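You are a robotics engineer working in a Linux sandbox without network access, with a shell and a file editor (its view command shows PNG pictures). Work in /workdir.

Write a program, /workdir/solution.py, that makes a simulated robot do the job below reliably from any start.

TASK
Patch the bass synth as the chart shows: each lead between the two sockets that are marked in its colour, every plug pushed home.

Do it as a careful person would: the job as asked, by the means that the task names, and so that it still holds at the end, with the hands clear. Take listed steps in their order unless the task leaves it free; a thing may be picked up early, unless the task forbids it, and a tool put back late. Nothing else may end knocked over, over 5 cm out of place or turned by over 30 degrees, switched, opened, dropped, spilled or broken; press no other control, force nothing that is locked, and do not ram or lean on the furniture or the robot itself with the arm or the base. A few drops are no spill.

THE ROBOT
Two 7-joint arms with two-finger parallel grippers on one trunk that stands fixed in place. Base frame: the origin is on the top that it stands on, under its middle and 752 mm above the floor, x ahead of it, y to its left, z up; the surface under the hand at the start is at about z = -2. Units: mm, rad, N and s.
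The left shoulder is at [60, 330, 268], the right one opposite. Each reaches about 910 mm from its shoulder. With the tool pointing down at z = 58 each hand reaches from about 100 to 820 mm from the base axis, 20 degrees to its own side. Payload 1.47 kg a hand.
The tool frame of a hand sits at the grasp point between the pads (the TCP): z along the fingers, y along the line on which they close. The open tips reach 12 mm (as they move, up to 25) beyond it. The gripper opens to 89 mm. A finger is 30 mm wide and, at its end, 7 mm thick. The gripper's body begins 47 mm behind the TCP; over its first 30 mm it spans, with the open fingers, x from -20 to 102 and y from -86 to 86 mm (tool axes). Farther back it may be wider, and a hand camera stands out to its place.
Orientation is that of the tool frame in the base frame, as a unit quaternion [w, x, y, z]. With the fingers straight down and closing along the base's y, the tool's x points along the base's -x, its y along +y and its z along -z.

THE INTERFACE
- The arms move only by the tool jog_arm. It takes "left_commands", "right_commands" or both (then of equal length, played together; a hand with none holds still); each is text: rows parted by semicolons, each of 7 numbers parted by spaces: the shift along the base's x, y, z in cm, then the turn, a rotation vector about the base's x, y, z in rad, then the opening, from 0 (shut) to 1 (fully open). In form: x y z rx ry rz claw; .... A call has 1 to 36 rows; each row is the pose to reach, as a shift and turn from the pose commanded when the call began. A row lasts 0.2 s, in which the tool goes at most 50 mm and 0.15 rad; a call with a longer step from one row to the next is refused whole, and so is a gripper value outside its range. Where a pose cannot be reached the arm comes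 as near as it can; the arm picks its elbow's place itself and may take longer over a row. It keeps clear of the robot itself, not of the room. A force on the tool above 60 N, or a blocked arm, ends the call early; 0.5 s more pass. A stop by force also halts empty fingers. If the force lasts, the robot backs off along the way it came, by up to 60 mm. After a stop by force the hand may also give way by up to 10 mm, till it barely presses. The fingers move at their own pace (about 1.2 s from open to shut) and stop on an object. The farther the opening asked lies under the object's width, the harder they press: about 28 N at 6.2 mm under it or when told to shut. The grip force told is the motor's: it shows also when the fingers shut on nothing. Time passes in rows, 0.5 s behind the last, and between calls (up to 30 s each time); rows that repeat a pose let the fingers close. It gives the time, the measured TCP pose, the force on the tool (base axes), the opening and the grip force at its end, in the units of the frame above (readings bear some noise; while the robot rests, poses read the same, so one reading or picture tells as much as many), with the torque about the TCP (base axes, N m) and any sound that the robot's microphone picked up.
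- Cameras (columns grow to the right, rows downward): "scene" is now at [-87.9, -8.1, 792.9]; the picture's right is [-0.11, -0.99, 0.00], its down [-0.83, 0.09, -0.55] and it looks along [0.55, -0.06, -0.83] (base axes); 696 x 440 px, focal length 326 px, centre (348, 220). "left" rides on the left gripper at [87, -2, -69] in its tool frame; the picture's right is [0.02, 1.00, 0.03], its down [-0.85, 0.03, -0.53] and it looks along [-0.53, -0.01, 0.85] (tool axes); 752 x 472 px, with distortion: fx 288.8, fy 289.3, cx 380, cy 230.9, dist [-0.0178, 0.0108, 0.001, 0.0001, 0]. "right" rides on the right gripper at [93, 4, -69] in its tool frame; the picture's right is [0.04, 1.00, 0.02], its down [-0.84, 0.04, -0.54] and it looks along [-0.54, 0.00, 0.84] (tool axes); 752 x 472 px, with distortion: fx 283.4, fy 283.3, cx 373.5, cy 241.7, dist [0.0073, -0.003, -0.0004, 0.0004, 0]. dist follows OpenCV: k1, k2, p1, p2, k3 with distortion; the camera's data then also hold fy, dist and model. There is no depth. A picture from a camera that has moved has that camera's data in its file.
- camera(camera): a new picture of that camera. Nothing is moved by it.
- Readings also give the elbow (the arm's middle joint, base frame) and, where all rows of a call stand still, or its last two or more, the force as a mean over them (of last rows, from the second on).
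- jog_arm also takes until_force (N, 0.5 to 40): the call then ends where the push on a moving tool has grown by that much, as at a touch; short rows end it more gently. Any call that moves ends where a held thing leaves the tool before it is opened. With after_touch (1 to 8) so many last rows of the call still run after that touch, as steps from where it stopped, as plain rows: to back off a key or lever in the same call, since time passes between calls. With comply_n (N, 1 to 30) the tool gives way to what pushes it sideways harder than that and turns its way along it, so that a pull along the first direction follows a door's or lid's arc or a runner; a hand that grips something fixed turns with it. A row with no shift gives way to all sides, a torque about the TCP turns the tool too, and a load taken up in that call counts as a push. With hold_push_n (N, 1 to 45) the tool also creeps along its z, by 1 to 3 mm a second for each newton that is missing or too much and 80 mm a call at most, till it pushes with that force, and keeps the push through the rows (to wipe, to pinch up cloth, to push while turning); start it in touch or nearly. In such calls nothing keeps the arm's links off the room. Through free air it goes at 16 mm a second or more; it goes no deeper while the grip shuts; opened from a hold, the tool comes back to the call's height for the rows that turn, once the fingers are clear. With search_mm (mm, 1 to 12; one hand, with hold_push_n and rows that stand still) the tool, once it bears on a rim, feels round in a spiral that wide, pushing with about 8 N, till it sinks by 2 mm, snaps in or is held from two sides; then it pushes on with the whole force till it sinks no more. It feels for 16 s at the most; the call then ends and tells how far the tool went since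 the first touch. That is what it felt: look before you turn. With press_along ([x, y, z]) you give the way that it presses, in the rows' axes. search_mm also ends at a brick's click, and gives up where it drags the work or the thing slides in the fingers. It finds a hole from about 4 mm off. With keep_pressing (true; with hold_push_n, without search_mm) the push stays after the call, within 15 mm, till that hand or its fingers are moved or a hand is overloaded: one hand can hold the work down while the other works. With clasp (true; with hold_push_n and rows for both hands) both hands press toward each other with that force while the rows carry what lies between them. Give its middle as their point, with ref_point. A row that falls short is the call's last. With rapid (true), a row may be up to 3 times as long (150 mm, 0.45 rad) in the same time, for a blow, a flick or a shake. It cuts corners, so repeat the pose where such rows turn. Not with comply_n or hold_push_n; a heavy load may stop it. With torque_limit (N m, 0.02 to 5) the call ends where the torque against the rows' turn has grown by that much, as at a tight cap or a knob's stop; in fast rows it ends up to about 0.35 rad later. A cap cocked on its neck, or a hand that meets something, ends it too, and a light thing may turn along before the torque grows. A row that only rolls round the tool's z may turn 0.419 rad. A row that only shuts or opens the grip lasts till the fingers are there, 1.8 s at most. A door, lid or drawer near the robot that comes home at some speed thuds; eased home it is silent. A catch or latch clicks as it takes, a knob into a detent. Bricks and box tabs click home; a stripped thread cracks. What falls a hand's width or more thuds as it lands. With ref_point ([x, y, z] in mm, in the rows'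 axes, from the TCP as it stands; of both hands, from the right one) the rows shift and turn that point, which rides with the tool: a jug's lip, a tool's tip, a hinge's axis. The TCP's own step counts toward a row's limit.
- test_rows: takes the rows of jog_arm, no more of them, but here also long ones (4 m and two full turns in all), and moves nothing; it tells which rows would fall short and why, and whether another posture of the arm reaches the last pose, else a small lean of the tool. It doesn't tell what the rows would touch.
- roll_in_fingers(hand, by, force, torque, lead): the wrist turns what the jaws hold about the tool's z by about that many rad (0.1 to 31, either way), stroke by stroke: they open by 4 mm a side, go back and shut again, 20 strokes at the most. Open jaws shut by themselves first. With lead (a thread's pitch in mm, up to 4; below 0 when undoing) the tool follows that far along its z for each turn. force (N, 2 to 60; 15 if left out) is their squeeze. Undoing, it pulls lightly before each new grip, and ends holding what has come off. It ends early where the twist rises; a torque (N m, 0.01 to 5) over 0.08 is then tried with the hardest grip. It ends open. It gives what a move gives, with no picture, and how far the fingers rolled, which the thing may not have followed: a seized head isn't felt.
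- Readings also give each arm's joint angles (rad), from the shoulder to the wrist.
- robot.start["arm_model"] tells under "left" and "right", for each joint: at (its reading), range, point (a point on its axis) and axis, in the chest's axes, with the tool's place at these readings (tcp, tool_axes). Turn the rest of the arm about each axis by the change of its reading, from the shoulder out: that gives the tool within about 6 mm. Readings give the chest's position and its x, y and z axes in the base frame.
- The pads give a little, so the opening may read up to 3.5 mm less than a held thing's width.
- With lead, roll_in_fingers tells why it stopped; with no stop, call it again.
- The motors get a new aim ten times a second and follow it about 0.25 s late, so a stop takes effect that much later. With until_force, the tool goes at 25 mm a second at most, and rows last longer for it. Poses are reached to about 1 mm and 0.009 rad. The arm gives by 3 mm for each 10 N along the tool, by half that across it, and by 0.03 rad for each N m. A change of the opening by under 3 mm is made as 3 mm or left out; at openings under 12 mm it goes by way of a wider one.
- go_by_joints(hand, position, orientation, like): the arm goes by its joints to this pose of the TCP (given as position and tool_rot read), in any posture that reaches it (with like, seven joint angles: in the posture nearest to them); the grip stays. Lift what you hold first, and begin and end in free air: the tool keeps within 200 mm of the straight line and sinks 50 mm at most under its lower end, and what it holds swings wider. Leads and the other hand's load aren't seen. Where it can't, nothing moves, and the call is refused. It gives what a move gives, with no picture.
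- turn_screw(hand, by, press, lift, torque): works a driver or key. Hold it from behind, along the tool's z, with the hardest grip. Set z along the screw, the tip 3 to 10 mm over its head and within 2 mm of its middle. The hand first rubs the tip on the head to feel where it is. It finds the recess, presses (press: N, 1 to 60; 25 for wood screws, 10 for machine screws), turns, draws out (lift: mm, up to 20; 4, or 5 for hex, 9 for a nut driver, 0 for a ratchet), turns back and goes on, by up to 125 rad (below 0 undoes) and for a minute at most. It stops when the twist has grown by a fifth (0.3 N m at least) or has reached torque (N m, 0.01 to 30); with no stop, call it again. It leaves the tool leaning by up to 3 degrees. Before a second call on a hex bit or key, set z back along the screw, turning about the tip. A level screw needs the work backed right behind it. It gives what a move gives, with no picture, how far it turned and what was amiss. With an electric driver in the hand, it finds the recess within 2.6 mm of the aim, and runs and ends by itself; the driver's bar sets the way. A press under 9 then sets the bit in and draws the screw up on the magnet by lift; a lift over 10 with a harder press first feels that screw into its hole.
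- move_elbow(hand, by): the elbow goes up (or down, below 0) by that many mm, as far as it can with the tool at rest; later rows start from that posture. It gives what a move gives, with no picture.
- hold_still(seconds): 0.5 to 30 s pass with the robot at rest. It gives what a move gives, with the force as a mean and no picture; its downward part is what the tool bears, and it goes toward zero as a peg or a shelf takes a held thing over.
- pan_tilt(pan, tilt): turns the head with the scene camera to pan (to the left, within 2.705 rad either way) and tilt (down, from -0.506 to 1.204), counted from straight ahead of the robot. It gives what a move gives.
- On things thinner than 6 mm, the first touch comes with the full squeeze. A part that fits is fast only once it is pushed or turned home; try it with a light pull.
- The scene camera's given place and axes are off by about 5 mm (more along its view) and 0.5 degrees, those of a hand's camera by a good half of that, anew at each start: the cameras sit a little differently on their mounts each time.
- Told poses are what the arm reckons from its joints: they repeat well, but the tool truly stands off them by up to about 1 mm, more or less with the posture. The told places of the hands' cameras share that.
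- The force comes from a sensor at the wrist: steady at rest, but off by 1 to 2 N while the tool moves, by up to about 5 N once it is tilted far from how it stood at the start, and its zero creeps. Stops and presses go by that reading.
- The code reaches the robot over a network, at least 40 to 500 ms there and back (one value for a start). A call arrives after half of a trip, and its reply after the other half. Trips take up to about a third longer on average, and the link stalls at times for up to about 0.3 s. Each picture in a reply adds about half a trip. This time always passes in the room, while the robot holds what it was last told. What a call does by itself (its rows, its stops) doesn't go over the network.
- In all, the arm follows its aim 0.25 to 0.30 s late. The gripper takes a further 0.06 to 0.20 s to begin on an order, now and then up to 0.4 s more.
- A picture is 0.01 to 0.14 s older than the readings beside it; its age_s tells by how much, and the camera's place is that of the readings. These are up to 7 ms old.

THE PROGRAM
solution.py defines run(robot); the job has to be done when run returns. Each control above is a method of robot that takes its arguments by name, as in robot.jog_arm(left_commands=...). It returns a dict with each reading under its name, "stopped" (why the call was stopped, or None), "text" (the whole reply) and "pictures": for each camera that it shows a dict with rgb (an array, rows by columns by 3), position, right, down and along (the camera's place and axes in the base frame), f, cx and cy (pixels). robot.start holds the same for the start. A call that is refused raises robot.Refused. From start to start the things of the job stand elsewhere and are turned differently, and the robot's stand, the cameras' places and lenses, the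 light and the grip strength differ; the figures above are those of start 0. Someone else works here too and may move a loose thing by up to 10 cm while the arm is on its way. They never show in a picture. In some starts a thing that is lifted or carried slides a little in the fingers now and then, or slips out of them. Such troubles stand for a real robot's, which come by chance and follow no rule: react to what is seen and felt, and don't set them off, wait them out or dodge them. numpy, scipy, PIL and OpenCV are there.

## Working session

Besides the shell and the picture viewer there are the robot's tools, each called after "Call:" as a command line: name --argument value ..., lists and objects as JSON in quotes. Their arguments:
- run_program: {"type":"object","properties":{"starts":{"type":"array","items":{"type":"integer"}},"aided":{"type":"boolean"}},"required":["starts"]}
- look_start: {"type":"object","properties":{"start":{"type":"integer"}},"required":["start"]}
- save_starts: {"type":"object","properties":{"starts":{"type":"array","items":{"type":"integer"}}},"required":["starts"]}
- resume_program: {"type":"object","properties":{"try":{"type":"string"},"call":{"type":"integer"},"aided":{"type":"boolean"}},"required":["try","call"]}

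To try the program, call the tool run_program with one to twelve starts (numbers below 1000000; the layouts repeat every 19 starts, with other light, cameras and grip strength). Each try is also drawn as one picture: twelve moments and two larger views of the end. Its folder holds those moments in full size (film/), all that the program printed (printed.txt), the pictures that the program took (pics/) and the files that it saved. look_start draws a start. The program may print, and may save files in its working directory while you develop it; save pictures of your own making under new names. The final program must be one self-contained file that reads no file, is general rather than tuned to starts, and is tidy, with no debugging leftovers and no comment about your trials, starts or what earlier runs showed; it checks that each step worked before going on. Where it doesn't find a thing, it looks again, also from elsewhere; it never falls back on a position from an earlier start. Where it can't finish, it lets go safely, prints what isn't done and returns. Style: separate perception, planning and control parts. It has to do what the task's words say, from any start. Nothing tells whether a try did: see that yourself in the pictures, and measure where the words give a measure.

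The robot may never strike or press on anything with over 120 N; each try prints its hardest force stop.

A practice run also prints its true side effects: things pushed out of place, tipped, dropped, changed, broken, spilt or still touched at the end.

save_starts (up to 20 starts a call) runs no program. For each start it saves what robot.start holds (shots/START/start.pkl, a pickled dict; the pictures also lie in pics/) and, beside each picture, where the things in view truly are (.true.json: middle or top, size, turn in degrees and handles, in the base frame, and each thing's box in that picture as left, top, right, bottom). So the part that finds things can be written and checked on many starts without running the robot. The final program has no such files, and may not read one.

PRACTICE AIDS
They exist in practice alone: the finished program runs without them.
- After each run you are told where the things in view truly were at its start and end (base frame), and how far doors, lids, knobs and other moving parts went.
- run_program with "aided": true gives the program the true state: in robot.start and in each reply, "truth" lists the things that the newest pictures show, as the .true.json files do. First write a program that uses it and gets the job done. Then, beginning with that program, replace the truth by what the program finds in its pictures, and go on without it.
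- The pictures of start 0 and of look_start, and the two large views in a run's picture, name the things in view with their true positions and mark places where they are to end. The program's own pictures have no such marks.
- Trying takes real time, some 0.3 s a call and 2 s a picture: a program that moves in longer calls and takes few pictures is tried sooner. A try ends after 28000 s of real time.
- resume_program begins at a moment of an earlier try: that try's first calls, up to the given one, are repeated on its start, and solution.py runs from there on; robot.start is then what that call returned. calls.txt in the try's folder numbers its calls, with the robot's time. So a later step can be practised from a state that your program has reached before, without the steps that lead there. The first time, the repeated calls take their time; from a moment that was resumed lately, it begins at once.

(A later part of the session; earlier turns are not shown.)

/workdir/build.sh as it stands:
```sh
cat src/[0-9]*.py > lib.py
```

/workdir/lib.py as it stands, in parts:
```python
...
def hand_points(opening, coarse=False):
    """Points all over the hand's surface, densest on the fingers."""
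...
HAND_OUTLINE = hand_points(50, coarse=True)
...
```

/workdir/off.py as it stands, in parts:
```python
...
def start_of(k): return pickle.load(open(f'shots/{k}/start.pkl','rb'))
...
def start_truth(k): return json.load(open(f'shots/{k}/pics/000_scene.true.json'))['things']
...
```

```bash
cd /workdir && cat src/20_kin.py
```

```text
# ------------------------------------------------------------------ planning

class Kinematics:
    """One arm's joints; all methods take many postures at once."""

    LINK_RADII = np.repeat([65.0, 65.0, 60.0, 55.0, 52.0, 45.0, 72.0, 38.0], 4)

    def __init__(self, model, chest):
        self.rest = np.array(model["at"])
        self.low, self.high = np.array(model["range"]).T
        self.points = chest.to_base(np.array(model["point"]))
        self.axes = unit(model["axis"]) @ chest.R.T
        tool_axes = Rotation.from_matrix(np.array(model["tool_axes"]).T).as_matrix()
        self.tool = Pose(chest.to_base(np.array(model["tcp"])), chest.R @ tool_axes)

    def forward(self, q):
        """TCP positions, tool axes, and the points and axes of the joints."""
        R, t = np.tile(np.eye(3), (len(q), 1, 1)), np.zeros((len(q), 3))
        points, axes = [], []
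        for angle, point, axis in zip((q - self.rest).T, self.points, self.axes):
            points.append(R @ point + t)
            axes.append(R @ axis)
            R = R @ Rotation.from_rotvec(angle[:, None] * axis).as_matrix()
            t = points[-1] - R @ point
        return R @ self.tool.p + t, R @ self.tool.R, np.stack(points, 1), np.stack(axes, 1)

    def solve(self, poses, q, rounds=40):
        """Postures near q, and with its roll of the upper arm, that reach the poses; and whether each does."""
        goal_p, goal_R = np.array([pose.p for pose in poses]), np.array([pose.R for pose in poses])
        seed = q
        for left in range(rounds, 0, -1):
            p, R, points, axes = self.forward(q)
            error = np.c_[(goal_p - p) / 300, rotvec(goal_R @ R.transpose(0, 2, 1))]
            effect = np.concatenate([np.cross(axes, p[:, None] - points) / 300, axes], 2)
            crowded = np.maximum(q - self.high + 0.45, 0) + np.minimum(q - self.low - 0.45, 0)
            wish = (-0.6 * crowded + 0.3 * (seed - q) * (np.arange(7) == 2)) * (left > 6)
            rest = error - np.einsum("nij,ni->nj", effect, wish)
            gram = effect.transpose(0, 2, 1) @ effect + 2e-3 * np.eye(6)
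            step = wish + (effect @ np.linalg.solve(gram, rest[..., None]))[..., 0]
            step /= np.maximum(abs(step).max(1, keepdims=True) / 0.4, 1)
            q = np.clip(q + step, self.low + 0.12, self.high - 0.12)
        return q, (norm(error) < 0.004) & (q[:, 3] > 0.6)

    def seeds(self, pose, rolls):
        """Rough postures for the pose; rolling the upper arm turns the shoulder's housing elsewhere."""
        swing = np.radians(azimuth(pose.p - 200 * pose.R[:, 2] - self.points[0])) * self.axes[0, 2]
        return [[swing - roll, 0.2 * np.cos(roll), roll, 1.9, twist, 1.1, spin]
                for roll in rolls for twist in (-0.7, 0.7) for spin in (-2.2, 0, 2.2) if roll == 0 or swing < 0.3]

    def links(self, q):
        """Centres of the balls of LINK_RADII that cover the arm; the last four are the shoulder's housing."""
        _, R, points, axes = self.forward(q)
        shoulder, upper, elbow, wrist, flange = (points[:, k] for k in (0, 2, 3, 5, 6))
        along = np.einsum("ni,ni->n", elbow - wrist, axes[:, 4])[:, None] * axes[:, 4]
        chain = [(2 * shoulder + upper) / 3, upper, elbow, wrist + 0.7 * along, wrist, flange - 97 * R[..., 2], flange]
        housing = shoulder - 72 * np.sign(shoulder[:, 1:2]) * axes[:, 1]
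        rise = unit(upper - shoulder)
        pairs = list(zip(chain, chain[1:])) + [(wrist, wrist), (housing - 40 * rise, housing + 120 * rise)]
        return np.stack([a + (b - a) * share for a, b in pairs for share in (0.25, 0.5, 0.75, 1)], 1)

    def strain(self, q):
        """How awkward postures are: near a joint's end, stretched, or with the elbow swung aside."""
        room = np.minimum(q - self.low, self.high - q).min(-1)
        aside = 0.25 * abs(q[..., 2]) + 2 * abs(np.sin(q[..., 1]) * np.sin(q[..., 2]))
        return 4 * np.maximum(0.4 - room, 0) + 2 * np.maximum(1 - q[..., 3], 0) + aside


def joint_distance(a, b):
    return norm((a - b) * [1, 1, 1, 1, 0.7, 0.7, 0.7])


def hand_points(opening, coarse=False):
    """Points all over the hand's surface, densest on the fingers."""
    points = []
    for block in hand_parts(opening):
        spacing = 35 if coarse else 5 if block[..., 2].max() > 0 else 12
        ticks = [np.linspace(0, 1, 2 + int(norm(np.diff(block, axis=k)).max() / spacing)) for k in range(3)]
        shares = np.array([s for s in itertools.product(*ticks) if 0 in s or 1 in s])
        weights = np.stack([1 - shares, shares], -1)
        points.append(np.einsum("ni,nj,nk,ijkd->nd", *weights.transpose(1, 0, 2), block))
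    return np.concatenate(points)


HAND_OUTLINE = hand_points(50, coarse=True)
ABOVE_CORDS = 170.0


@dataclass
class World:
    """What is known of the work place."""
    table: float
    synth: Synth = None
    chart: Chart = None
    filled: dict = field(default_factory=dict)
    home: set = field(default_factory=set)

    @property
    def scale(self):
        return self.synth.scale

    def floor(self, points):
        """Height of the table or the panel, whichever lies under the points."""
        return np.where(self.synth.outside(points) < 0, self.synth.origin[2], self.table)

    def distance(self, points):
        """Distance from the synth, its knobs, the plugs standing in it and the chart."""
        synth, scale = self.synth, self.scale
        local = synth.frame.to_local(points)
        outside = synth.outside(points)
        cheeks = np.maximum(outside, scale * (CASE_HALF - CHEEK_WIDTH) - abs(local[..., 1]))
        least = np.minimum(corner_distance(outside, local[..., 2] + 5),
                           corner_distance(cheeks, local[..., 2] - scale * CHEEK_RISE))
        plugs = SOCKET_VU[[SOCKETS.index(name) for name in self.filled]]
        for places, radius, height in ((KNOB_VU, KNOB_RADIUS + 3, KNOB_HEIGHT + 3),
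                                       (plugs, BARREL_RADIUS, BARREL + SLEEVE)):
            if len(places):
                level = cKDTree(places * scale).query(local[..., :2])[0] - radius * scale
                least = np.minimum(least, corner_distance(level, local[..., 2] - height * scale))
        if self.chart is not None:
            least = np.minimum(least, self.chart.distance(points) - 12)
        return least

    def headroom(self, points):
        """Distance from all that a hand in passing keeps clear of, arching cords included."""
        least = np.minimum(self.distance(points), points[..., 2] - self.table - 30)
        if self.filled:
            over = points[..., 2] - self.table - (ABOVE_CORDS - 35)
            least = np.minimum(least, corner_distance(self.synth.outside(points) - 30, over))
        return least


@dataclass
class Course:
    """Poses that an arm can pass through in a row, with its postures at the two ends."""
    poses: list
    first: np.ndarray
    last: np.ndarray
    cost: float
    detail: object


class Planner:
    """Finds postures and ways for one arm."""

    def __init__(self, side, kinematics, world):
        self.sign, self.kinematics, self.world = SIDES[side], kinematics, world
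        self.other_arm = None

    def arm_clearance(self, q):
        """The clearance of the arm, and that of its shoulder's housing, which may come close to the chart."""
        links = self.kinematics.links(q)
        distance = np.minimum(self.world.distance(links), links[..., 2] - self.world.table)
        distance = np.minimum(distance, cKDTree(self.other_arm.skeleton()).query(links)[0] - 95)
        distance -= Kinematics.LINK_RADII
        return distance[:, :-4].min(1), distance[:, -4:].min(1)

    def courses(self, options):
        """All ways for the arm to follow the options, each (poses, cost, detail) with as many poses."""
        chart = self.world.chart
        rolls = (0, -0.6, -2.6) if chart and chart.distance(self.kinematics.points[0]) < 135 else (0,)
        trials = [(option, seed) for option in options for seed in self.kinematics.seeds(option[0][-1], rolls)]
        if not trials:
            return []
        q, postures, works = np.array([seed for _, seed in trials]), [], True
        for k in reversed(range(len(options[0][0]))):
            q, reached = self.kinematics.solve([option[0][k] for option, _ in trials], q, 14 if postures else 40)
            works = works & reached & (abs(q - postures[-1]).max(1) < 1.2 if postures else True)
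            postures.append(q)
        clearance, housing = np.min([self.arm_clearance(q) for q in postures], 0)
        effort = self.kinematics.strain(np.array(postures)).max(0)
        effort += 1.5 * ramp(clearance, 45, 5) + 3 * ramp(housing, 6, -4)
        found, known = [], set()
        for k in np.flatnonzero(works & (clearance > 5)):
            poses, cost, detail = trials[k][0]
            key = (id(poses), *np.round(postures[0][k] / 0.4))
            if key not in known:
                known.add(key)
                found.append(Course(poses, postures[-1][k], postures[0][k], cost + effort[k], detail))
        return found

    def passable(self, start, end, tether, strict):
        """Whether the joints can go straight from one posture to the other."""
        q = np.linspace(start, end, 16)
        p, R, _, _ = self.kinematics.forward(q)
        if tether is not None and norm(p - tether[0]).max() > max(tether[1], *norm(p[[0, -1]] - tether[0])):
            return False
        if norm(p - np.linspace(p[0], p[-1], 16)).max() > 170 or p[:, 2].min() < p[[0, -1], 2].min() - 40:
            return False
        clearance, housing = self.arm_clearance(q)
        if strict and housing.min() < min(0, housing[0], housing[-1]):
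            return False
        hand = self.world.headroom(HAND_OUTLINE @ R.transpose(0, 2, 1) + p[:, None]).min(1)
        clearance = np.minimum(clearance, hand)
        wanted = np.minimum(20, np.minimum(clearance[0] - 3 + np.arange(16), clearance[-1] + 12 - np.arange(16)))
        return (clearance >= wanted).all()

    def route(self, start, end, tether, strict):
        """Postures to pass between two others, or None; a tether (point, length) limits the way."""
        if self.passable(start, end, tether, strict):
            return []
        between = np.linspace(start, end, 5)
        p, R, _, _ = self.kinematics.forward(between)
        routes = []
        for lift, line in itertools.product((0, 40, 90, 160), (np.linspace(p[0], p[-1], 5), p)):
            q, reached = self.kinematics.solve([Pose(a + lift * Z, b) for a, b in zip(line, R)], between, 20)
            if tether is not None:
                reached &= norm(line + lift * Z - tether[0]) < tether[1]
            routes += [list(q[stops]) for stops in ([2], [1, 3], [1, 2, 3], [0, 2, 4]) if reached[stops].all()]
        for stops in sorted(routes, key=len):
            if all(self.passable(a, b, tether, strict) for a, b in zip([start] + stops, stops + [end])):
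                return stops
        return None

    def viewpoints(self, target, distances, facings, tilts):
        """Poses that put the target amid the free part of the picture; earlier choices are preferred."""
        options = []
        for choice in itertools.product(enumerate(distances), enumerate(facings), enumerate(tilts)):
            ranks, (distance, facing, tilt) = zip(*choice)
            R = attitude(facing, tilt)
            pose = Pose(target - R @ [90 - 0.29 * distance, 0, 0.956 * distance - 69], R)
            if self.world.headroom(pose.to_base(HAND_OUTLINE)).min() > 20:
                options.append(([pose], 0.5 * sum(ranks), None))
        return self.courses(options)
```

```bash
cd /workdir && cat src/30_arm.py src/40_survey.py exp/dbg.py exp/e5.py mk.sh off.py
```

```text
# ------------------------------------------------------------------- control

class Arm:
    """Moves one arm and takes its pictures.  `aim` is the pose last commanded."""

    def __init__(self, robot, side, world):
        self.robot, self.side, self.sign = robot, side, SIDES[side]
        chest = Pose(np.array(robot.start["chest position"]), np.array(robot.start["chest axes"]).T)
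        self.kinematics = Kinematics(robot.start["arm_model"][side], chest)
        self.planner = Planner(side, self.kinematics, world)
        self.calibration = Calibration()
        self._note(robot.start)
        self.aim, self.opening, self.parked = self.pose, FULL_OPENING, False

    def _note(self, reply):
        w, x, y, z = reply[f"{self.side}_tool_rot"]
        self.pose = Pose(np.array(reply[f"{self.side}_position"]), Rotation.from_quat([x, y, z, w]).as_matrix())
        self.q = np.array(reply[f"{self.side}_joint angles"])
        self.force = np.array(reply[f"{self.side}_force"])
        self.width = reply[f"{self.side}_gripper_width"]
        self.stopped, self.text = reply["stopped"], reply["text"]
        self.parked = False

    def skeleton(self):
        """Points along the middle of the arm and its hand."""
        hand = self.pose.to_base(np.array([[0, 0, -30], [40, 0, -90]]))
        return np.concatenate([self.kinematics.links(self.q[None])[0], hand])

    def look(self):
        picture = self.robot.camera(camera=self.side)["pictures"][self.side]
        view = View(picture, self.side, self.pose, self.width)
        view.calibrate(self.calibration)
        return view

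    def jog(self, *poses, opening=None, step=30.0, rest=0, **how):
        """Go straight through the poses and stay for `rest` rows; true if nothing cut the move short."""
        if opening is not None:
            self.opening = opening
        path = []
        for start, end in zip((self.aim,) + poses, poses or (self.aim,)):
            count = int(max(norm(end.p - start.p) / step, norm(rotvec(end.R @ start.R.T)) / 0.11)) + 1
            path += [start.toward(end, (k + 1) / count) for k in range(count)]
        path += path[-1:] * rest
        for first in range(0, len(path), 36):
            part = path[first:first + 36]
            rows = [[*(pose.p - self.aim.p) / 10, *rotvec(pose.R @ self.aim.R.T), self.opening / FULL_OPENING]
                    for pose in part]
            text = "; ".join(" ".join(f"{value:.5f}" for value in row) for row in rows)
            self._note(self.robot.jog_arm(**{f"{self.side}_commands": text}, **how))
            if self.stopped or "out of reach" in self.text:
                self.aim = self.pose
                return False
            self.aim = part[-1]
        return True

    def move(self, *poses, **how):
        """Like jog, from free air: what the arm stands off its aim is made up for."""
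        self.aim = self.pose
        return self.jog(*poses, **how)

    def grip(self, opening):
        self.jog(opening=opening)

    def swing(self, q, pose=None):
        """Go by the joints to a posture, and exactly to the pose if one is given."""
        if pose is None:
            p, R, _, _ = self.kinematics.forward(q[None])
            pose = Pose(p[0], R[0])
        x, y, z, w = Rotation.from_matrix(pose.R).as_quat().tolist()
        try:
            self._note(self.robot.go_by_joints(hand=self.side, position=pose.p.tolist(),
                                               orientation=[w, x, y, z], like=q.tolist()))
        except self.robot.Refused:
            return False
        self.aim = self.pose
        return not self.stopped

    def travel(self, courses, tether=None):
        """Go to the beginning of the best of the courses that can be reached, and return that one."""
        best = sorted(courses, key=lambda c: c.cost + 0.3 * joint_distance(c.first, self.q))[:8]
        for strict, course in itertools.product((True, False), best):
            stops = self.planner.route(self.q, course.first, tether, strict)
            if stops is not None and all(self.swing(q) for q in stops) and self.swing(course.first, course.poses[0]):
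                return course
        raise Setback(f"the {self.side} arm found no way")

    def park(self):
        """Draw the arm back to its own side, as far out as there is room."""
        if not self.parked:
            places = (480, 400, 320) if self.planner.world.chart else (280,)
            self.travel(self.planner.courses([
                ([Pose(np.array([320.0, out * self.sign, 340.0]), attitude(facing, 0))], -out / 300, None)
                for out in places for facing in range(0, 360, 60)]))
            self.parked = True


def both_arms(robot, world):
    left, right = (Arm(robot, side, world) for side in SIDES)
    left.planner.other_arm, right.planner.other_arm = right, left
    return [left, right]


class Survey:
    """Finds the synth, reads the chart and calibrates the hand cameras."""

    # Distance, facing (for the left hand; mirrored for the right) and tilt of the views of the panel.
    PANEL_VIEWS = [(230, -130, 35), (220, 165, -10), (240, 95, -18), (260, 80, 30), (240, 20, 35)]

    def __init__(self, robot, arms, world):
        self.robot, self.arms, self.world = robot, arms, world

    def run(self):
        world = self.world
        world.synth = self.spot_synth()
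        near, far = sorted(self.arms, key=lambda arm: -arm.sign * world.synth.origin[1])
        far.park()
        chart_views = self.view_chart(near)
        panel_views = self.view_panel(near)
        near.park()
        panel_views += self.view_panel(far)
        rough = next(filter(None, (find_synth(view, world.synth.origin[2]) for view in panel_views)), world.synth)
        world.synth, calibrations = fit_survey(panel_views, rough)
        world.table = world.synth.origin[2] - CASE_HEIGHT * world.scale
        for arm in self.arms:
            arm.calibration = calibrations[arm.side]
        for view in chart_views:
            view.calibrate(near.calibration)
        world.chart = read_chart(chart_views) or world.chart
        return panel_views

    def spot_synth(self):
        z = self.world.table + CASE_HEIGHT
        pictures = self.robot.start["pictures"]
        views = [View(pictures[arm.side], arm.side, arm.pose) for arm in self.arms] + [View(pictures["scene"])]
        for view in views:
            if synth := find_synth(view, z):
                return synth
        for pan in (0.0, 0.35, -0.35):
            self.robot.pan_tilt(pan=pan, tilt=0.9)
            for arm in self.arms:
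                arm.move(arm.pose.shifted([0, 60 * arm.sign, 25]))
            scene = View(self.robot.camera(camera="scene")["pictures"]["scene"])
            for view in [scene] + [arm.look() for arm in self.arms]:
                if synth := find_synth(view, z):
                    return synth
        raise Setback("the synth was not found")

    def view_chart(self, arm):
        """Look behind the synth until two pictures agree on the chart."""
        behind = self.world.synth.point([-270, 0], 25)
        views = []
        for sideways, facing, distance in ((0, 175, 300), (0, 155, 320), (-1, 170, 360), (1, 170, 360), (-1, 150, 400)):
            target = behind * [1, 0.5, 1] + 90 * sideways * arm.sign * Y
            facings = -arm.sign * (facing - np.array([0, 8, 16]))
            try:
                arm.travel(arm.planner.viewpoints(target, [distance], facings, [58, 50]))
            except Setback:
                continue
            views.append(arm.look())
            self.world.chart = read_chart(views)
            if self.world.chart:
                return views
        raise Setback("the chart could not be read")

    def view_panel(self, arm):
        views = []
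        for distance, facing, tilt in self.PANEL_VIEWS:
            facings = arm.sign * (facing + np.array([0, -15, 15, -30, 30]))
            try:
                arm.travel(arm.planner.viewpoints(self.world.synth.origin, [distance, distance + 30], facings,
                                                  [tilt, tilt + 12, tilt - 12]))
            except Setback:
                continue
            views.append(arm.look())
        return views


# ---- development instrumentation (not part of the final program)
import pickle, time, sys, traceback
np.set_printoptions(suppress=True, precision=1, linewidth=200)
LOG = open("log.txt", "w")
def log(*a):
    print(*a, file=LOG, flush=True)
CALLS = [0]
class Spy:
    def __init__(s, robot):
        s._r = robot; s.start = robot.start; s.Refused = robot.Refused
    def __getattr__(s, name):
        def call(**k):
            CALLS[0] += 1
            who = '<'.join(f.name for f in traceback.extract_stack()[-2:-6:-1] if f.name not in ('jog', 'move', '<genexpr>'))
            how = {a: b for a, b in k.items() if a not in ('left_commands', 'right_commands', 'hand', 'position', 'orientation', 'like')}
            try:
                r = getattr(s._r, name)(**k)
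            except s.Refused as e:
                log(f'#{CALLS[0]}', who, 'REFUSED', e, np.array(k.get('position', [])), np.round(k.get('like', []), 2).tolist()); raise
            side = k.get('hand') or ('left' if 'left_commands' in k else 'right')
            if name != 'camera':
                extra = [l[:150] for l in r['text'].split('\n') if not l.startswith(('left_', 'right_', 'chest', 'head', 'time_s', 'left joints', 'right joints', 'truth'))]
                q = np.array(r[side + '_joint angles'])
                log(f'#{CALLS[0]}', r['time_s'], side[0], who, r[side + '_position'], 'F', r[side + '_force'], 'w', r[side + '_gripper_width'], 'q', q,
                    'dq %.2f' % abs(q - k['like']).max() if 'like' in k else '', how or '', extra or '')
            else:
                Spy.last = r
            return r
        return call
_look = Arm.look
def look(self):
    v = _look(self); w = self.planner.world
    who = traceback.extract_stack()[-2].name
    v.name = f'v{CALLS[0]:04d}_{who}'
    pickle.dump(dict(pic=Spy.last['pictures'][self.side], side=self.side, tool=(self.pose.p, self.pose.R), width=self.width, seat=self.calibration.seat, gains=self.calibration.gains,
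                     synth=w.synth and (w.synth.origin, w.synth.yaw, w.synth.scale), table=w.table, filled=dict(w.filled),
                     chart=w.chart and (w.chart.frame.p, w.chart.frame.R, w.chart.pitch, w.chart.patch), truth=Spy.last.get('truth')), open(v.name + '.pkl', 'wb'))
    log('   pic', v.name)
    return v
Arm.look = look
_run = run
def run(robot):
    t = time.time()
    _run(Spy(robot))
    print('real %.0f s, cpu %.0f s' % (time.time() - t, time.process_time()))
def run(robot):
    world = World(0.0)
    arms = both_arms(robot, world)
    Survey(robot, arms, world).run()
    print(world.synth.origin, '%.1f %.3f %.1f'%(world.synth.yaw,world.scale,world.table), world.chart.frame.p, [round(float(a.kinematics.least_swing),2) for a in arms])
    log(world.chart.patch)
    for arm in sorted(arms,key=lambda a:a.parked):
      try:
        c=world.synth.point([-60,arm.sign*290],-62)
        for dx in (0,1):
            arm.travel(arm.planner.viewpoints(c+np.array([0,arm.sign*(80*dx-40),0]),[360,330],arm.sign*np.array([90,110,70,130]),[17,8]))
            v=arm.look()
        c=world.synth.point([-220,arm.sign*330],-62); c[0]=240; c[1]=arm.sign*(540 if arm.sign>0 else 620)
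        arm.travel(arm.planner.courses([([Pose(c+Z*150,attitude(f,0)),Pose(c+Z*20,attitude(f,0))],0,None) for f in (90,180,-90)]))
        R=arm.pose.R
        arm.move(Pose(c+Z*34,R),opening=14)
        arm.move(Pose(c+Z*16,R),step=1.5,until_force=3)
        print('touch %.1f'%(arm.pose.p[2]-world.table))
        arm.move(arm.pose.shifted(Z*150),opening=89)
      except Setback as e: print(e)
      arm.park()
sh build.sh; cat lib.py $1 exp/dbg.py > solution.py; python3 -m py_compile solution.py
import pickle,glob,sys,time,subprocess
subprocess.run('sh build.sh',shell=True)
from lib import *
from tl import tile
np.set_printoptions(suppress=True, precision=1, linewidth=200)
def load(f):
    d=pickle.load(open(f,'rb'))
    v=View(d['pic'],d['side'],Pose(*d['tool']),d['width']); v.calibrate(Calibration(d['seat'],d['gains'])); v.d=d; v.name=f; v.truth=d['truth']
    return v
def world_of(v):
    d=v.d
    w=World(d['table'],d['synth'] and Synth(*d['synth']),d['chart'] and Chart(Pose(*d['chart'][:2]),*d['chart'][2:]),dict(d['filled']))
    return w
def start_of(k): return pickle.load(open(f'shots/{k}/start.pkl','rb'))
class Fake:
    class Refused(Exception): pass
    def __init__(s,k): s.start=start_of(k)
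import json
def true_plugs(truth,scale=None):
    out=[]
    for t in truth or []:
        if 'plug' in t['name']:
            s=scale or t['size'][2]/70
            a=heading(t['yaw']-90.) if t.get('tilt',0)>80 else -Z
            out.append((t['name'].split()[0],Plug(np.array(t['centre'])-9*s*a,a),t.get('tilt',0)))
    return out
def start_truth(k): return json.load(open(f'shots/{k}/pics/000_scene.true.json'))['things']
def run_views(d,pat='*'):
    fs=sorted(glob.glob(f'{d}/v*.pkl')); cal={}; w=None
    for f in fs:
        if 'view_' in f: continue
        x=pickle.load(open(f,'rb'))
        cal.setdefault(x['side'],Calibration(x['seat'],x['gains']))
        if w is None: w=world_of(load(f))
        if len(cal)==2: break
    vs=[load(f) for f in sorted(glob.glob(f'{d}/v{pat}.pkl'))]
    vs=[v for v in vs if v.side in cal]
    for v in vs: v.calibrate(cal[v.side])
    return vs,w
def draw(v,plugs,s=1,col=(255,0,255),im=None):
    im=v.rgb.copy() if im is None else im
    for p in plugs:
        n=unit(np.cross(p.axis,p.centre-v.camera.p))
        P=p.centre+s*np.array([t*p.axis+l*n for t,l in ((14,0),(44,0),(14,0),(14,7),(-14,7),(-26,0),(-14,-7),(14,-7),(14,0))])
        cv2.polylines(im,[(v.pixel(P)*16).round().astype(np.int32)],False,col,1,cv2.LINE_AA,4)
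    return im
def crop(im,px,r=40,z=3):
    x,y=np.round(px).astype(int); im=np.pad(im,((r,r),(r,r),(0,0))); x=np.clip(x,0,im.shape[1]-2*r); y=np.clip(y,0,im.shape[0]-2*r)
    return cv2.resize(im[y:y+2*r,x:x+2*r],None,fx=z,fy=z,interpolation=cv2.INTER_CUBIC)
def grey(l): return np.repeat((np.clip(l,0,1)*255).astype(np.uint8)[...,None],3,2)
```

```bash
cd /workdir && ls runs runs/012* | head -80; ls exp; cat exp/e4.py 2>/dev/null | head -150; cat tl.py t2.py
```

```text
runs:
002_start7
003_start0
004_start0
005_start0
006_start0
007_start0
008_start0
009_start0
009_start19
010_start0
011_start1
011_start13
011_start14
011_start3
011_start5
011_start7
012_start0
012_start1
012_start10
012_start11
012_start2
012_start3
012_start4
012_start6
012_start8
012_start9

runs/012_start0:
calls.txt
film
film.png
log.txt
pics
printed.txt
solution.py
v0003_view_chart.pkl
v0005_view_chart.pkl
v0007_view_panel.pkl
v0009_view_panel.pkl
v0011_view_panel.pkl
v0013_view_panel.pkl
v0015_view_panel.pkl
v0018_view_panel.pkl
v0020_view_panel.pkl
v0022_view_panel.pkl
v0024_view_panel.pkl
v0026_view_panel.pkl
v0028_run.pkl
v0030_run.pkl
v0037_run.pkl
v0039_run.pkl

runs/012_start1:
calls.txt
film
film.png
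log.txt
pics
printed.txt
solution.py
v0003_view_chart.pkl
v0005_view_chart.pkl
v0007_view_panel.pkl
v0009_view_panel.pkl
v0011_view_panel.pkl
v0013_view_panel.pkl
v0015_view_panel.pkl
v0018_view_panel.pkl
v0020_view_panel.pkl
v0022_view_panel.pkl
v0024_view_panel.pkl
v0026_view_panel.pkl
v0028_run.pkl
v0030_run.pkl
v0037_run.pkl
v0039_run.pkl

runs/012_start10:
calls.txt
cam.py
dbg.py
e1.py
e2.py
e3.py
e4.py
e5.py
lib0.py
def gj(A,p,R,**k):
    t=time.time(); A.r=A.robot.go_by_joints(hand=A.side,position=[float(v) for v in p],orientation=R2q(R),**k); A.sync(); print('gj',A.r['time_s'],A.mp,A.q,A.r['stopped'],time.time()-t)
def run(robot):
    L=Arm(robot,'left'); A=Arm(robot,'right')
    print(time.time())
    gj(L,[480,0,260],ori(180,0)); L.move(w=30)
    gj(A,[450,-190,370],ori(-90,-63)); snap(robot,'right','h0'); pickle.dump(L.r,open('h0r.pkl','wb'))
    gj(L,[450,60,260],ori(270,0)); snap(robot,'right','h1'); pickle.dump(L.r,open('h1r.pkl','wb'))
    gj(A,[480,-130,260],ori(-90,-63))
    c=np.array([473,160,5.]); a=az(-89)
    R=ori(-89,60)
    gj(L,[473,220,200],R)
    G=np.array([-10,0,21.])
    g=c+a*(5-17)
    L.move(g-R@G+Z*6)
    L.move(g-R@G-Z*6,step=1,until_force=3)
    L.move(L.p+Z*.7)
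    L.move(w=0)
    L.move(L.p+Z*300,step=30); truth(snap(robot,'right','d0'),'orange')
    L.move(L.p+Z*130,step=20); truth(snap(robot,'right','d1'),'orange')
    L.move([400,270,L.p[2]],ori(200,30),step=20); truth(snap(robot,'right','d2'),'orange');truth(snap(robot,'right','d2'),'orange')
    L.move([480,260,340],ori(190,10),step=20); truth(snap(robot,'right','d3'),'orange')
    L.move([560,180,220],ori(180,-10),step=20); truth(snap(robot,'right','d4'),'orange')
    S=np.array([560,12,60]); R=ori(180,-30)
    L.move(S+Z*(47+10)-R@G,R); truth(snap(robot,'right','d5'),'orange'); snap(robot,'scene','s1')
    print(time.time())
import pickle,cv2,numpy as np,sys
def tile(ims,cols,out,scale=1):
    h=max(i.shape[0] for i in ims); w=max(i.shape[1] for i in ims)
    ims=[np.pad(i,((0,h-i.shape[0]),(0,w-i.shape[1]),(0,0))) for i in ims]
    while len(ims)%cols: ims.append(np.zeros_like(ims[0]))
    im=np.vstack([np.hstack(ims[i:i+cols]) for i in range(0,len(ims),cols)])
    if scale!=1: im=cv2.resize(im,None,fx=scale,fy=scale,interpolation=cv2.INTER_CUBIC if scale>1 else cv2.INTER_AREA)
    cv2.imwrite(out,im[...,::-1])
def ld(f):
    if f.endswith('pkl'):
        d=pickle.load(open(f,'rb')); return np.array(d['pic']['rgb'] if 'pic' in d else d['rgb'],np.uint8)
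    return cv2.imread(f)[...,::-1]
if __name__=='__main__':
    ims=[]
    for f in sys.argv[3:]:
        i=ld(f).copy(); cv2.putText(i,'/'.join(f.split('/')[-2:]),(5,18),0,0.6,(255,0,255),2); ims.append(i)
    tile(ims,int(sys.argv[1]),'v/t.jpg',float(sys.argv[2]))
from off import *
for d in sorted(glob.glob('runs/01[12]_*')):
    k=int(d.split('start')[1]); pv,w=run_views(d,'*panel'); vs,w=run_views(d,'*run')
    for side in SIDES:
        V=[v for v in vs if v.side==side]
        if not V: continue
        h=lead_hues([v for v in pv if v.side==side],w.synth)
        for v in V: v.hues=h; v._covers={}; v.overlook(w.chart.drawing)
        out=[]; t=time.time()
        for c in (['blue','orange','purple'] if side=='left' else ['yellow','green','red']):
            ps=PlugFinder(V,c,w).find(); T=[p for cc,p,_ in true_plugs(start_truth(k),w.scale) if cc==c]
            out.append(c[0]+':')
            for p in ps:
                if T:
                    q=min(T,key=lambda q:norm(q.centre-p.centre)); e=p.centre-q.centre
                    out.append('%.2f(%.1f %.1f %.0f%s)'%(p.quality,e@q.axis,np.cross(q.axis,e)[2],wrap(azimuth(p.axis)-azimuth(q.axis)),' UP%.1f'%(p.centre[2]-w.table-7*w.scale) if p.axis[2] else ''))
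                else: out.append('%.2f%s'%(p.quality,' UP%.1f'%(p.centre[2]-w.table-7*w.scale) if p.axis[2] else ''))
        print(k,side[0],len(V),np.round(list(h.values())).astype(int),*out,'%.1fs'%(time.time()-t))
```

View /workdir/start0/pics/000_scene.png

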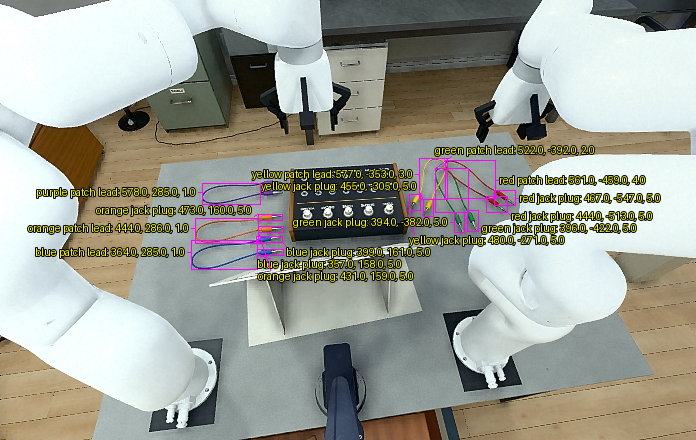

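```bash
cd /workdir && python3 tl.py 2 1 runs/012_start0/v0028_run.pkl runs/012_start0/v0037_run.pkl runs/012_start0/v0015_view_panel.pkl runs/012_start0/v0003_view_chart.pkl; ls runs/010_start0 runs/008_start0 runs/007_start0; cat exp/e3.py
```

```text
runs/007_start0:
calls.txt
film
film.png
i1.pkl
i2.pkl
i3.pkl
o2.pkl
o3.pkl
pics
printed.txt
solution.py

runs/008_start0:
calls.txt
film
film.png
i2.pkl
i3.pkl
o2.pkl
o3.pkl
pics
printed.txt
solution.py

runs/010_start0:
calls.txt
d0.pkl
d1.pkl
d2.pkl
d3.pkl
d4.pkl
d5.pkl
film
film.png
h0.pkl
h0r.pkl
h1.pkl
h1r.pkl
pics
printed.txt
s1.pkl
solution.py
def run(robot):
    L=Arm(robot,'left'); A=Arm(robot,'right')
    r=robot.go_by_joints(hand='right',position=[560,-130,140],orientation=R2q(ori(110,45))); A.r=r; A.sync(); print(A.q)
    L.move(L.p-Z*12,step=2,until_force=3)
    L.move(hold=2,hold_push_n=10,search_mm=5,press_along=[0,0,-1])
    for i in range(16):
        L.move(L.p-Z*2.5+np.r_[L.F[:2]*0.25,0]+az(150)*0.3,hold=2)
        if L.F[2]>35: break
    truth(snap(robot,'left','i2'),'orange'); snap(robot,'right','o2')
    L.move(hold=6,hold_push_n=1,press_along=[0,0,-1])
    L.move(w=28)
    L.move(L.p-L.R[:,2]*60+Z*20); truth(snap(robot,'left','i3'),'orange');snap(robot,'right','o3')
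```

View /workdir/v/t.jpg

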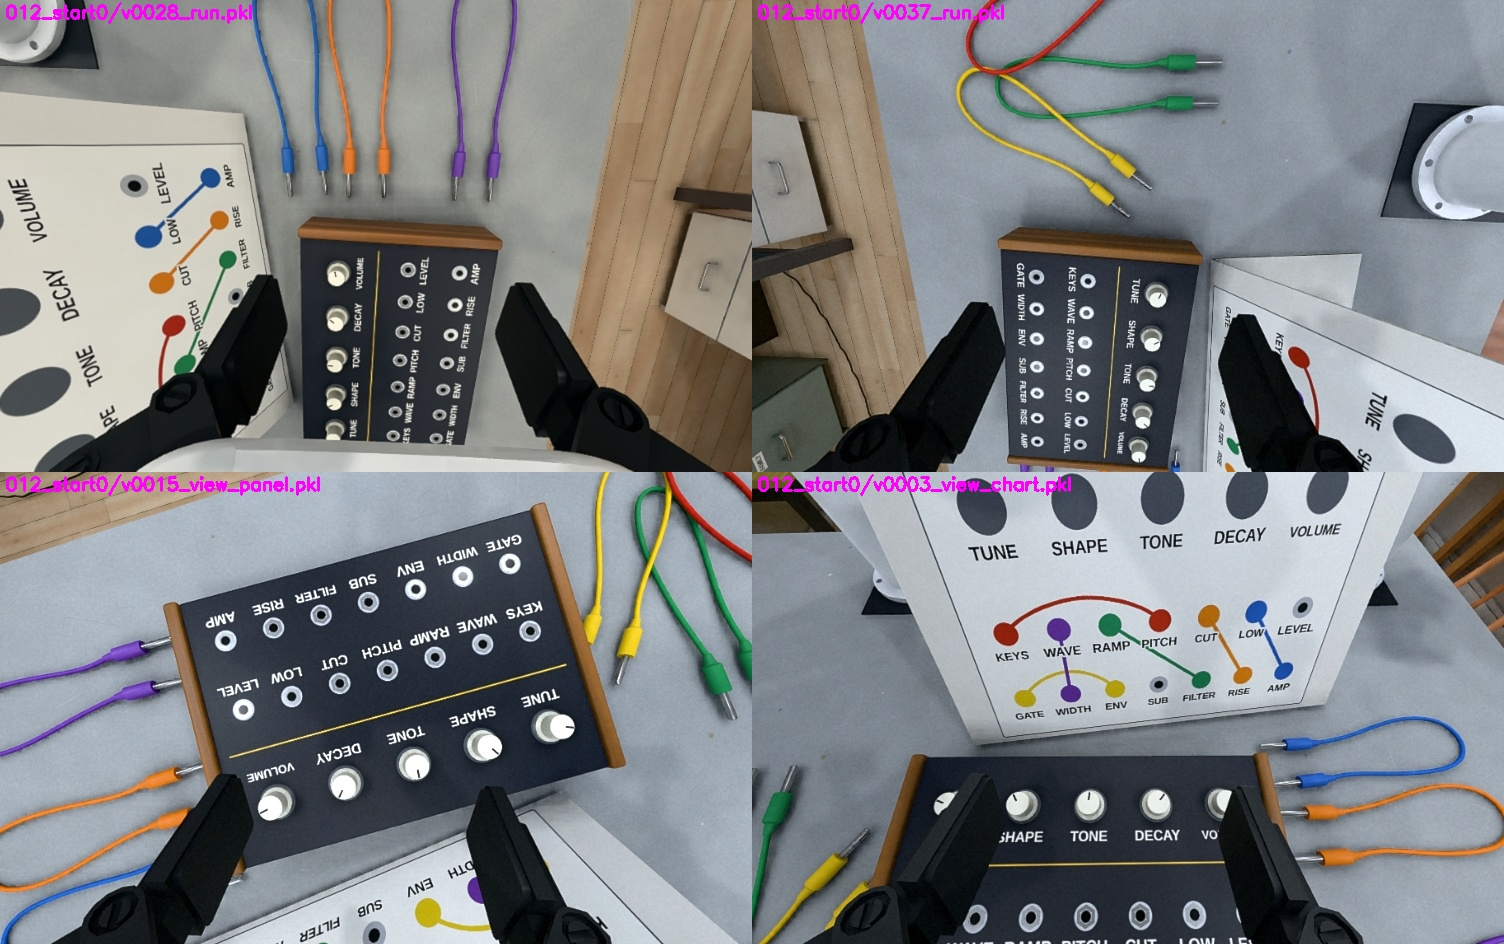

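```bash
cd /workdir && python3 tl.py 3 0.7 runs/010_start0/d{0,1,2,3,4,5}.pkl; grep -i orange runs/010_start0/printed.txt | cut -c1-250; python3 -c "
from off import *
s=start_of(0); print(s['arm_model']['left']['range'])
print(len(hand_points(30)),len(HAND_OUTLINE))
for t in start_truth(0): print(t) if 'plug' not in t['name'] else 0
"
```

```text
[[-3.05433, 3.05433], [-2.02458, 2.05949], [-3.05433, 3.05433], [-0.05236, 3.15905], [-3.05433, 3.05433], [-1.65806, 3.10669], [-3.05433, 3.05433]]
2070 290
{'name': 'red patch lead', 'centre': [561.0, -459.0, 4.0], 'corners': [[494.0, -528.0, 5.0], [636.0, -433.0, 2.0], [616.0, -403.0, 9.0], [472.0, -494.0, 5.0]], 'top_z': 9.0, 'box': [445, 160, 495, 198]}
{'name': 'yellow patch lead', 'centre': [577.0, -353.0, 3.0], 'corners': [[630.0, -406.0, 2.0], [653.0, -374.0, 0.0], [506.0, -291.0, 5.0], [482.0, -325.0, 5.0]], 'top_z': 6.0, 'box': [419, 158, 447, 199]}
{'name': 'green patch lead', 'centre': [522.0, -392.0, 2.0], 'corners': [[429.0, -420.0, 5.0], [603.0, -404.0, 0.0], [598.0, -369.0, 4.0], [427.0, -380.0, 5.0]], 'top_z': 5.0, 'box': [435, 168, 468, 212]}
{'name': 'blue patch lead', 'centre': [364.0, 285.0, 1.0], 'corners': [[356.0, 191.0, 5.0], [397.0, 194.0, 5.0], [374.0, 361.0, 0.0], [336.0, 356.0, 1.0]], 'top_z': 5.0, 'box': [191, 240, 257, 269]}
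{'name': 'orange patch lead', 'centre': [444.0, 286.0, 1.0], 'corners': [[431.0, 191.0, 5.0], [472.0, 193.0, 5.0], [460.0, 361.0, 0.0], [422.0, 361.0, 1.0]], 'top_z': 5.0, 'box': [195, 218, 258, 243]}
{'name': 'purple patch lead', 'centre': [578.0, 285.0, 1.0], 'corners': [[563.0, 191.0, 5.0], [604.0, 191.0, 5.0], [596.0, 360.0, 0.0], [557.0, 361.0, 1.0]], 'top_z': 5.0, 'box': [202, 183, 260, 204]}
```

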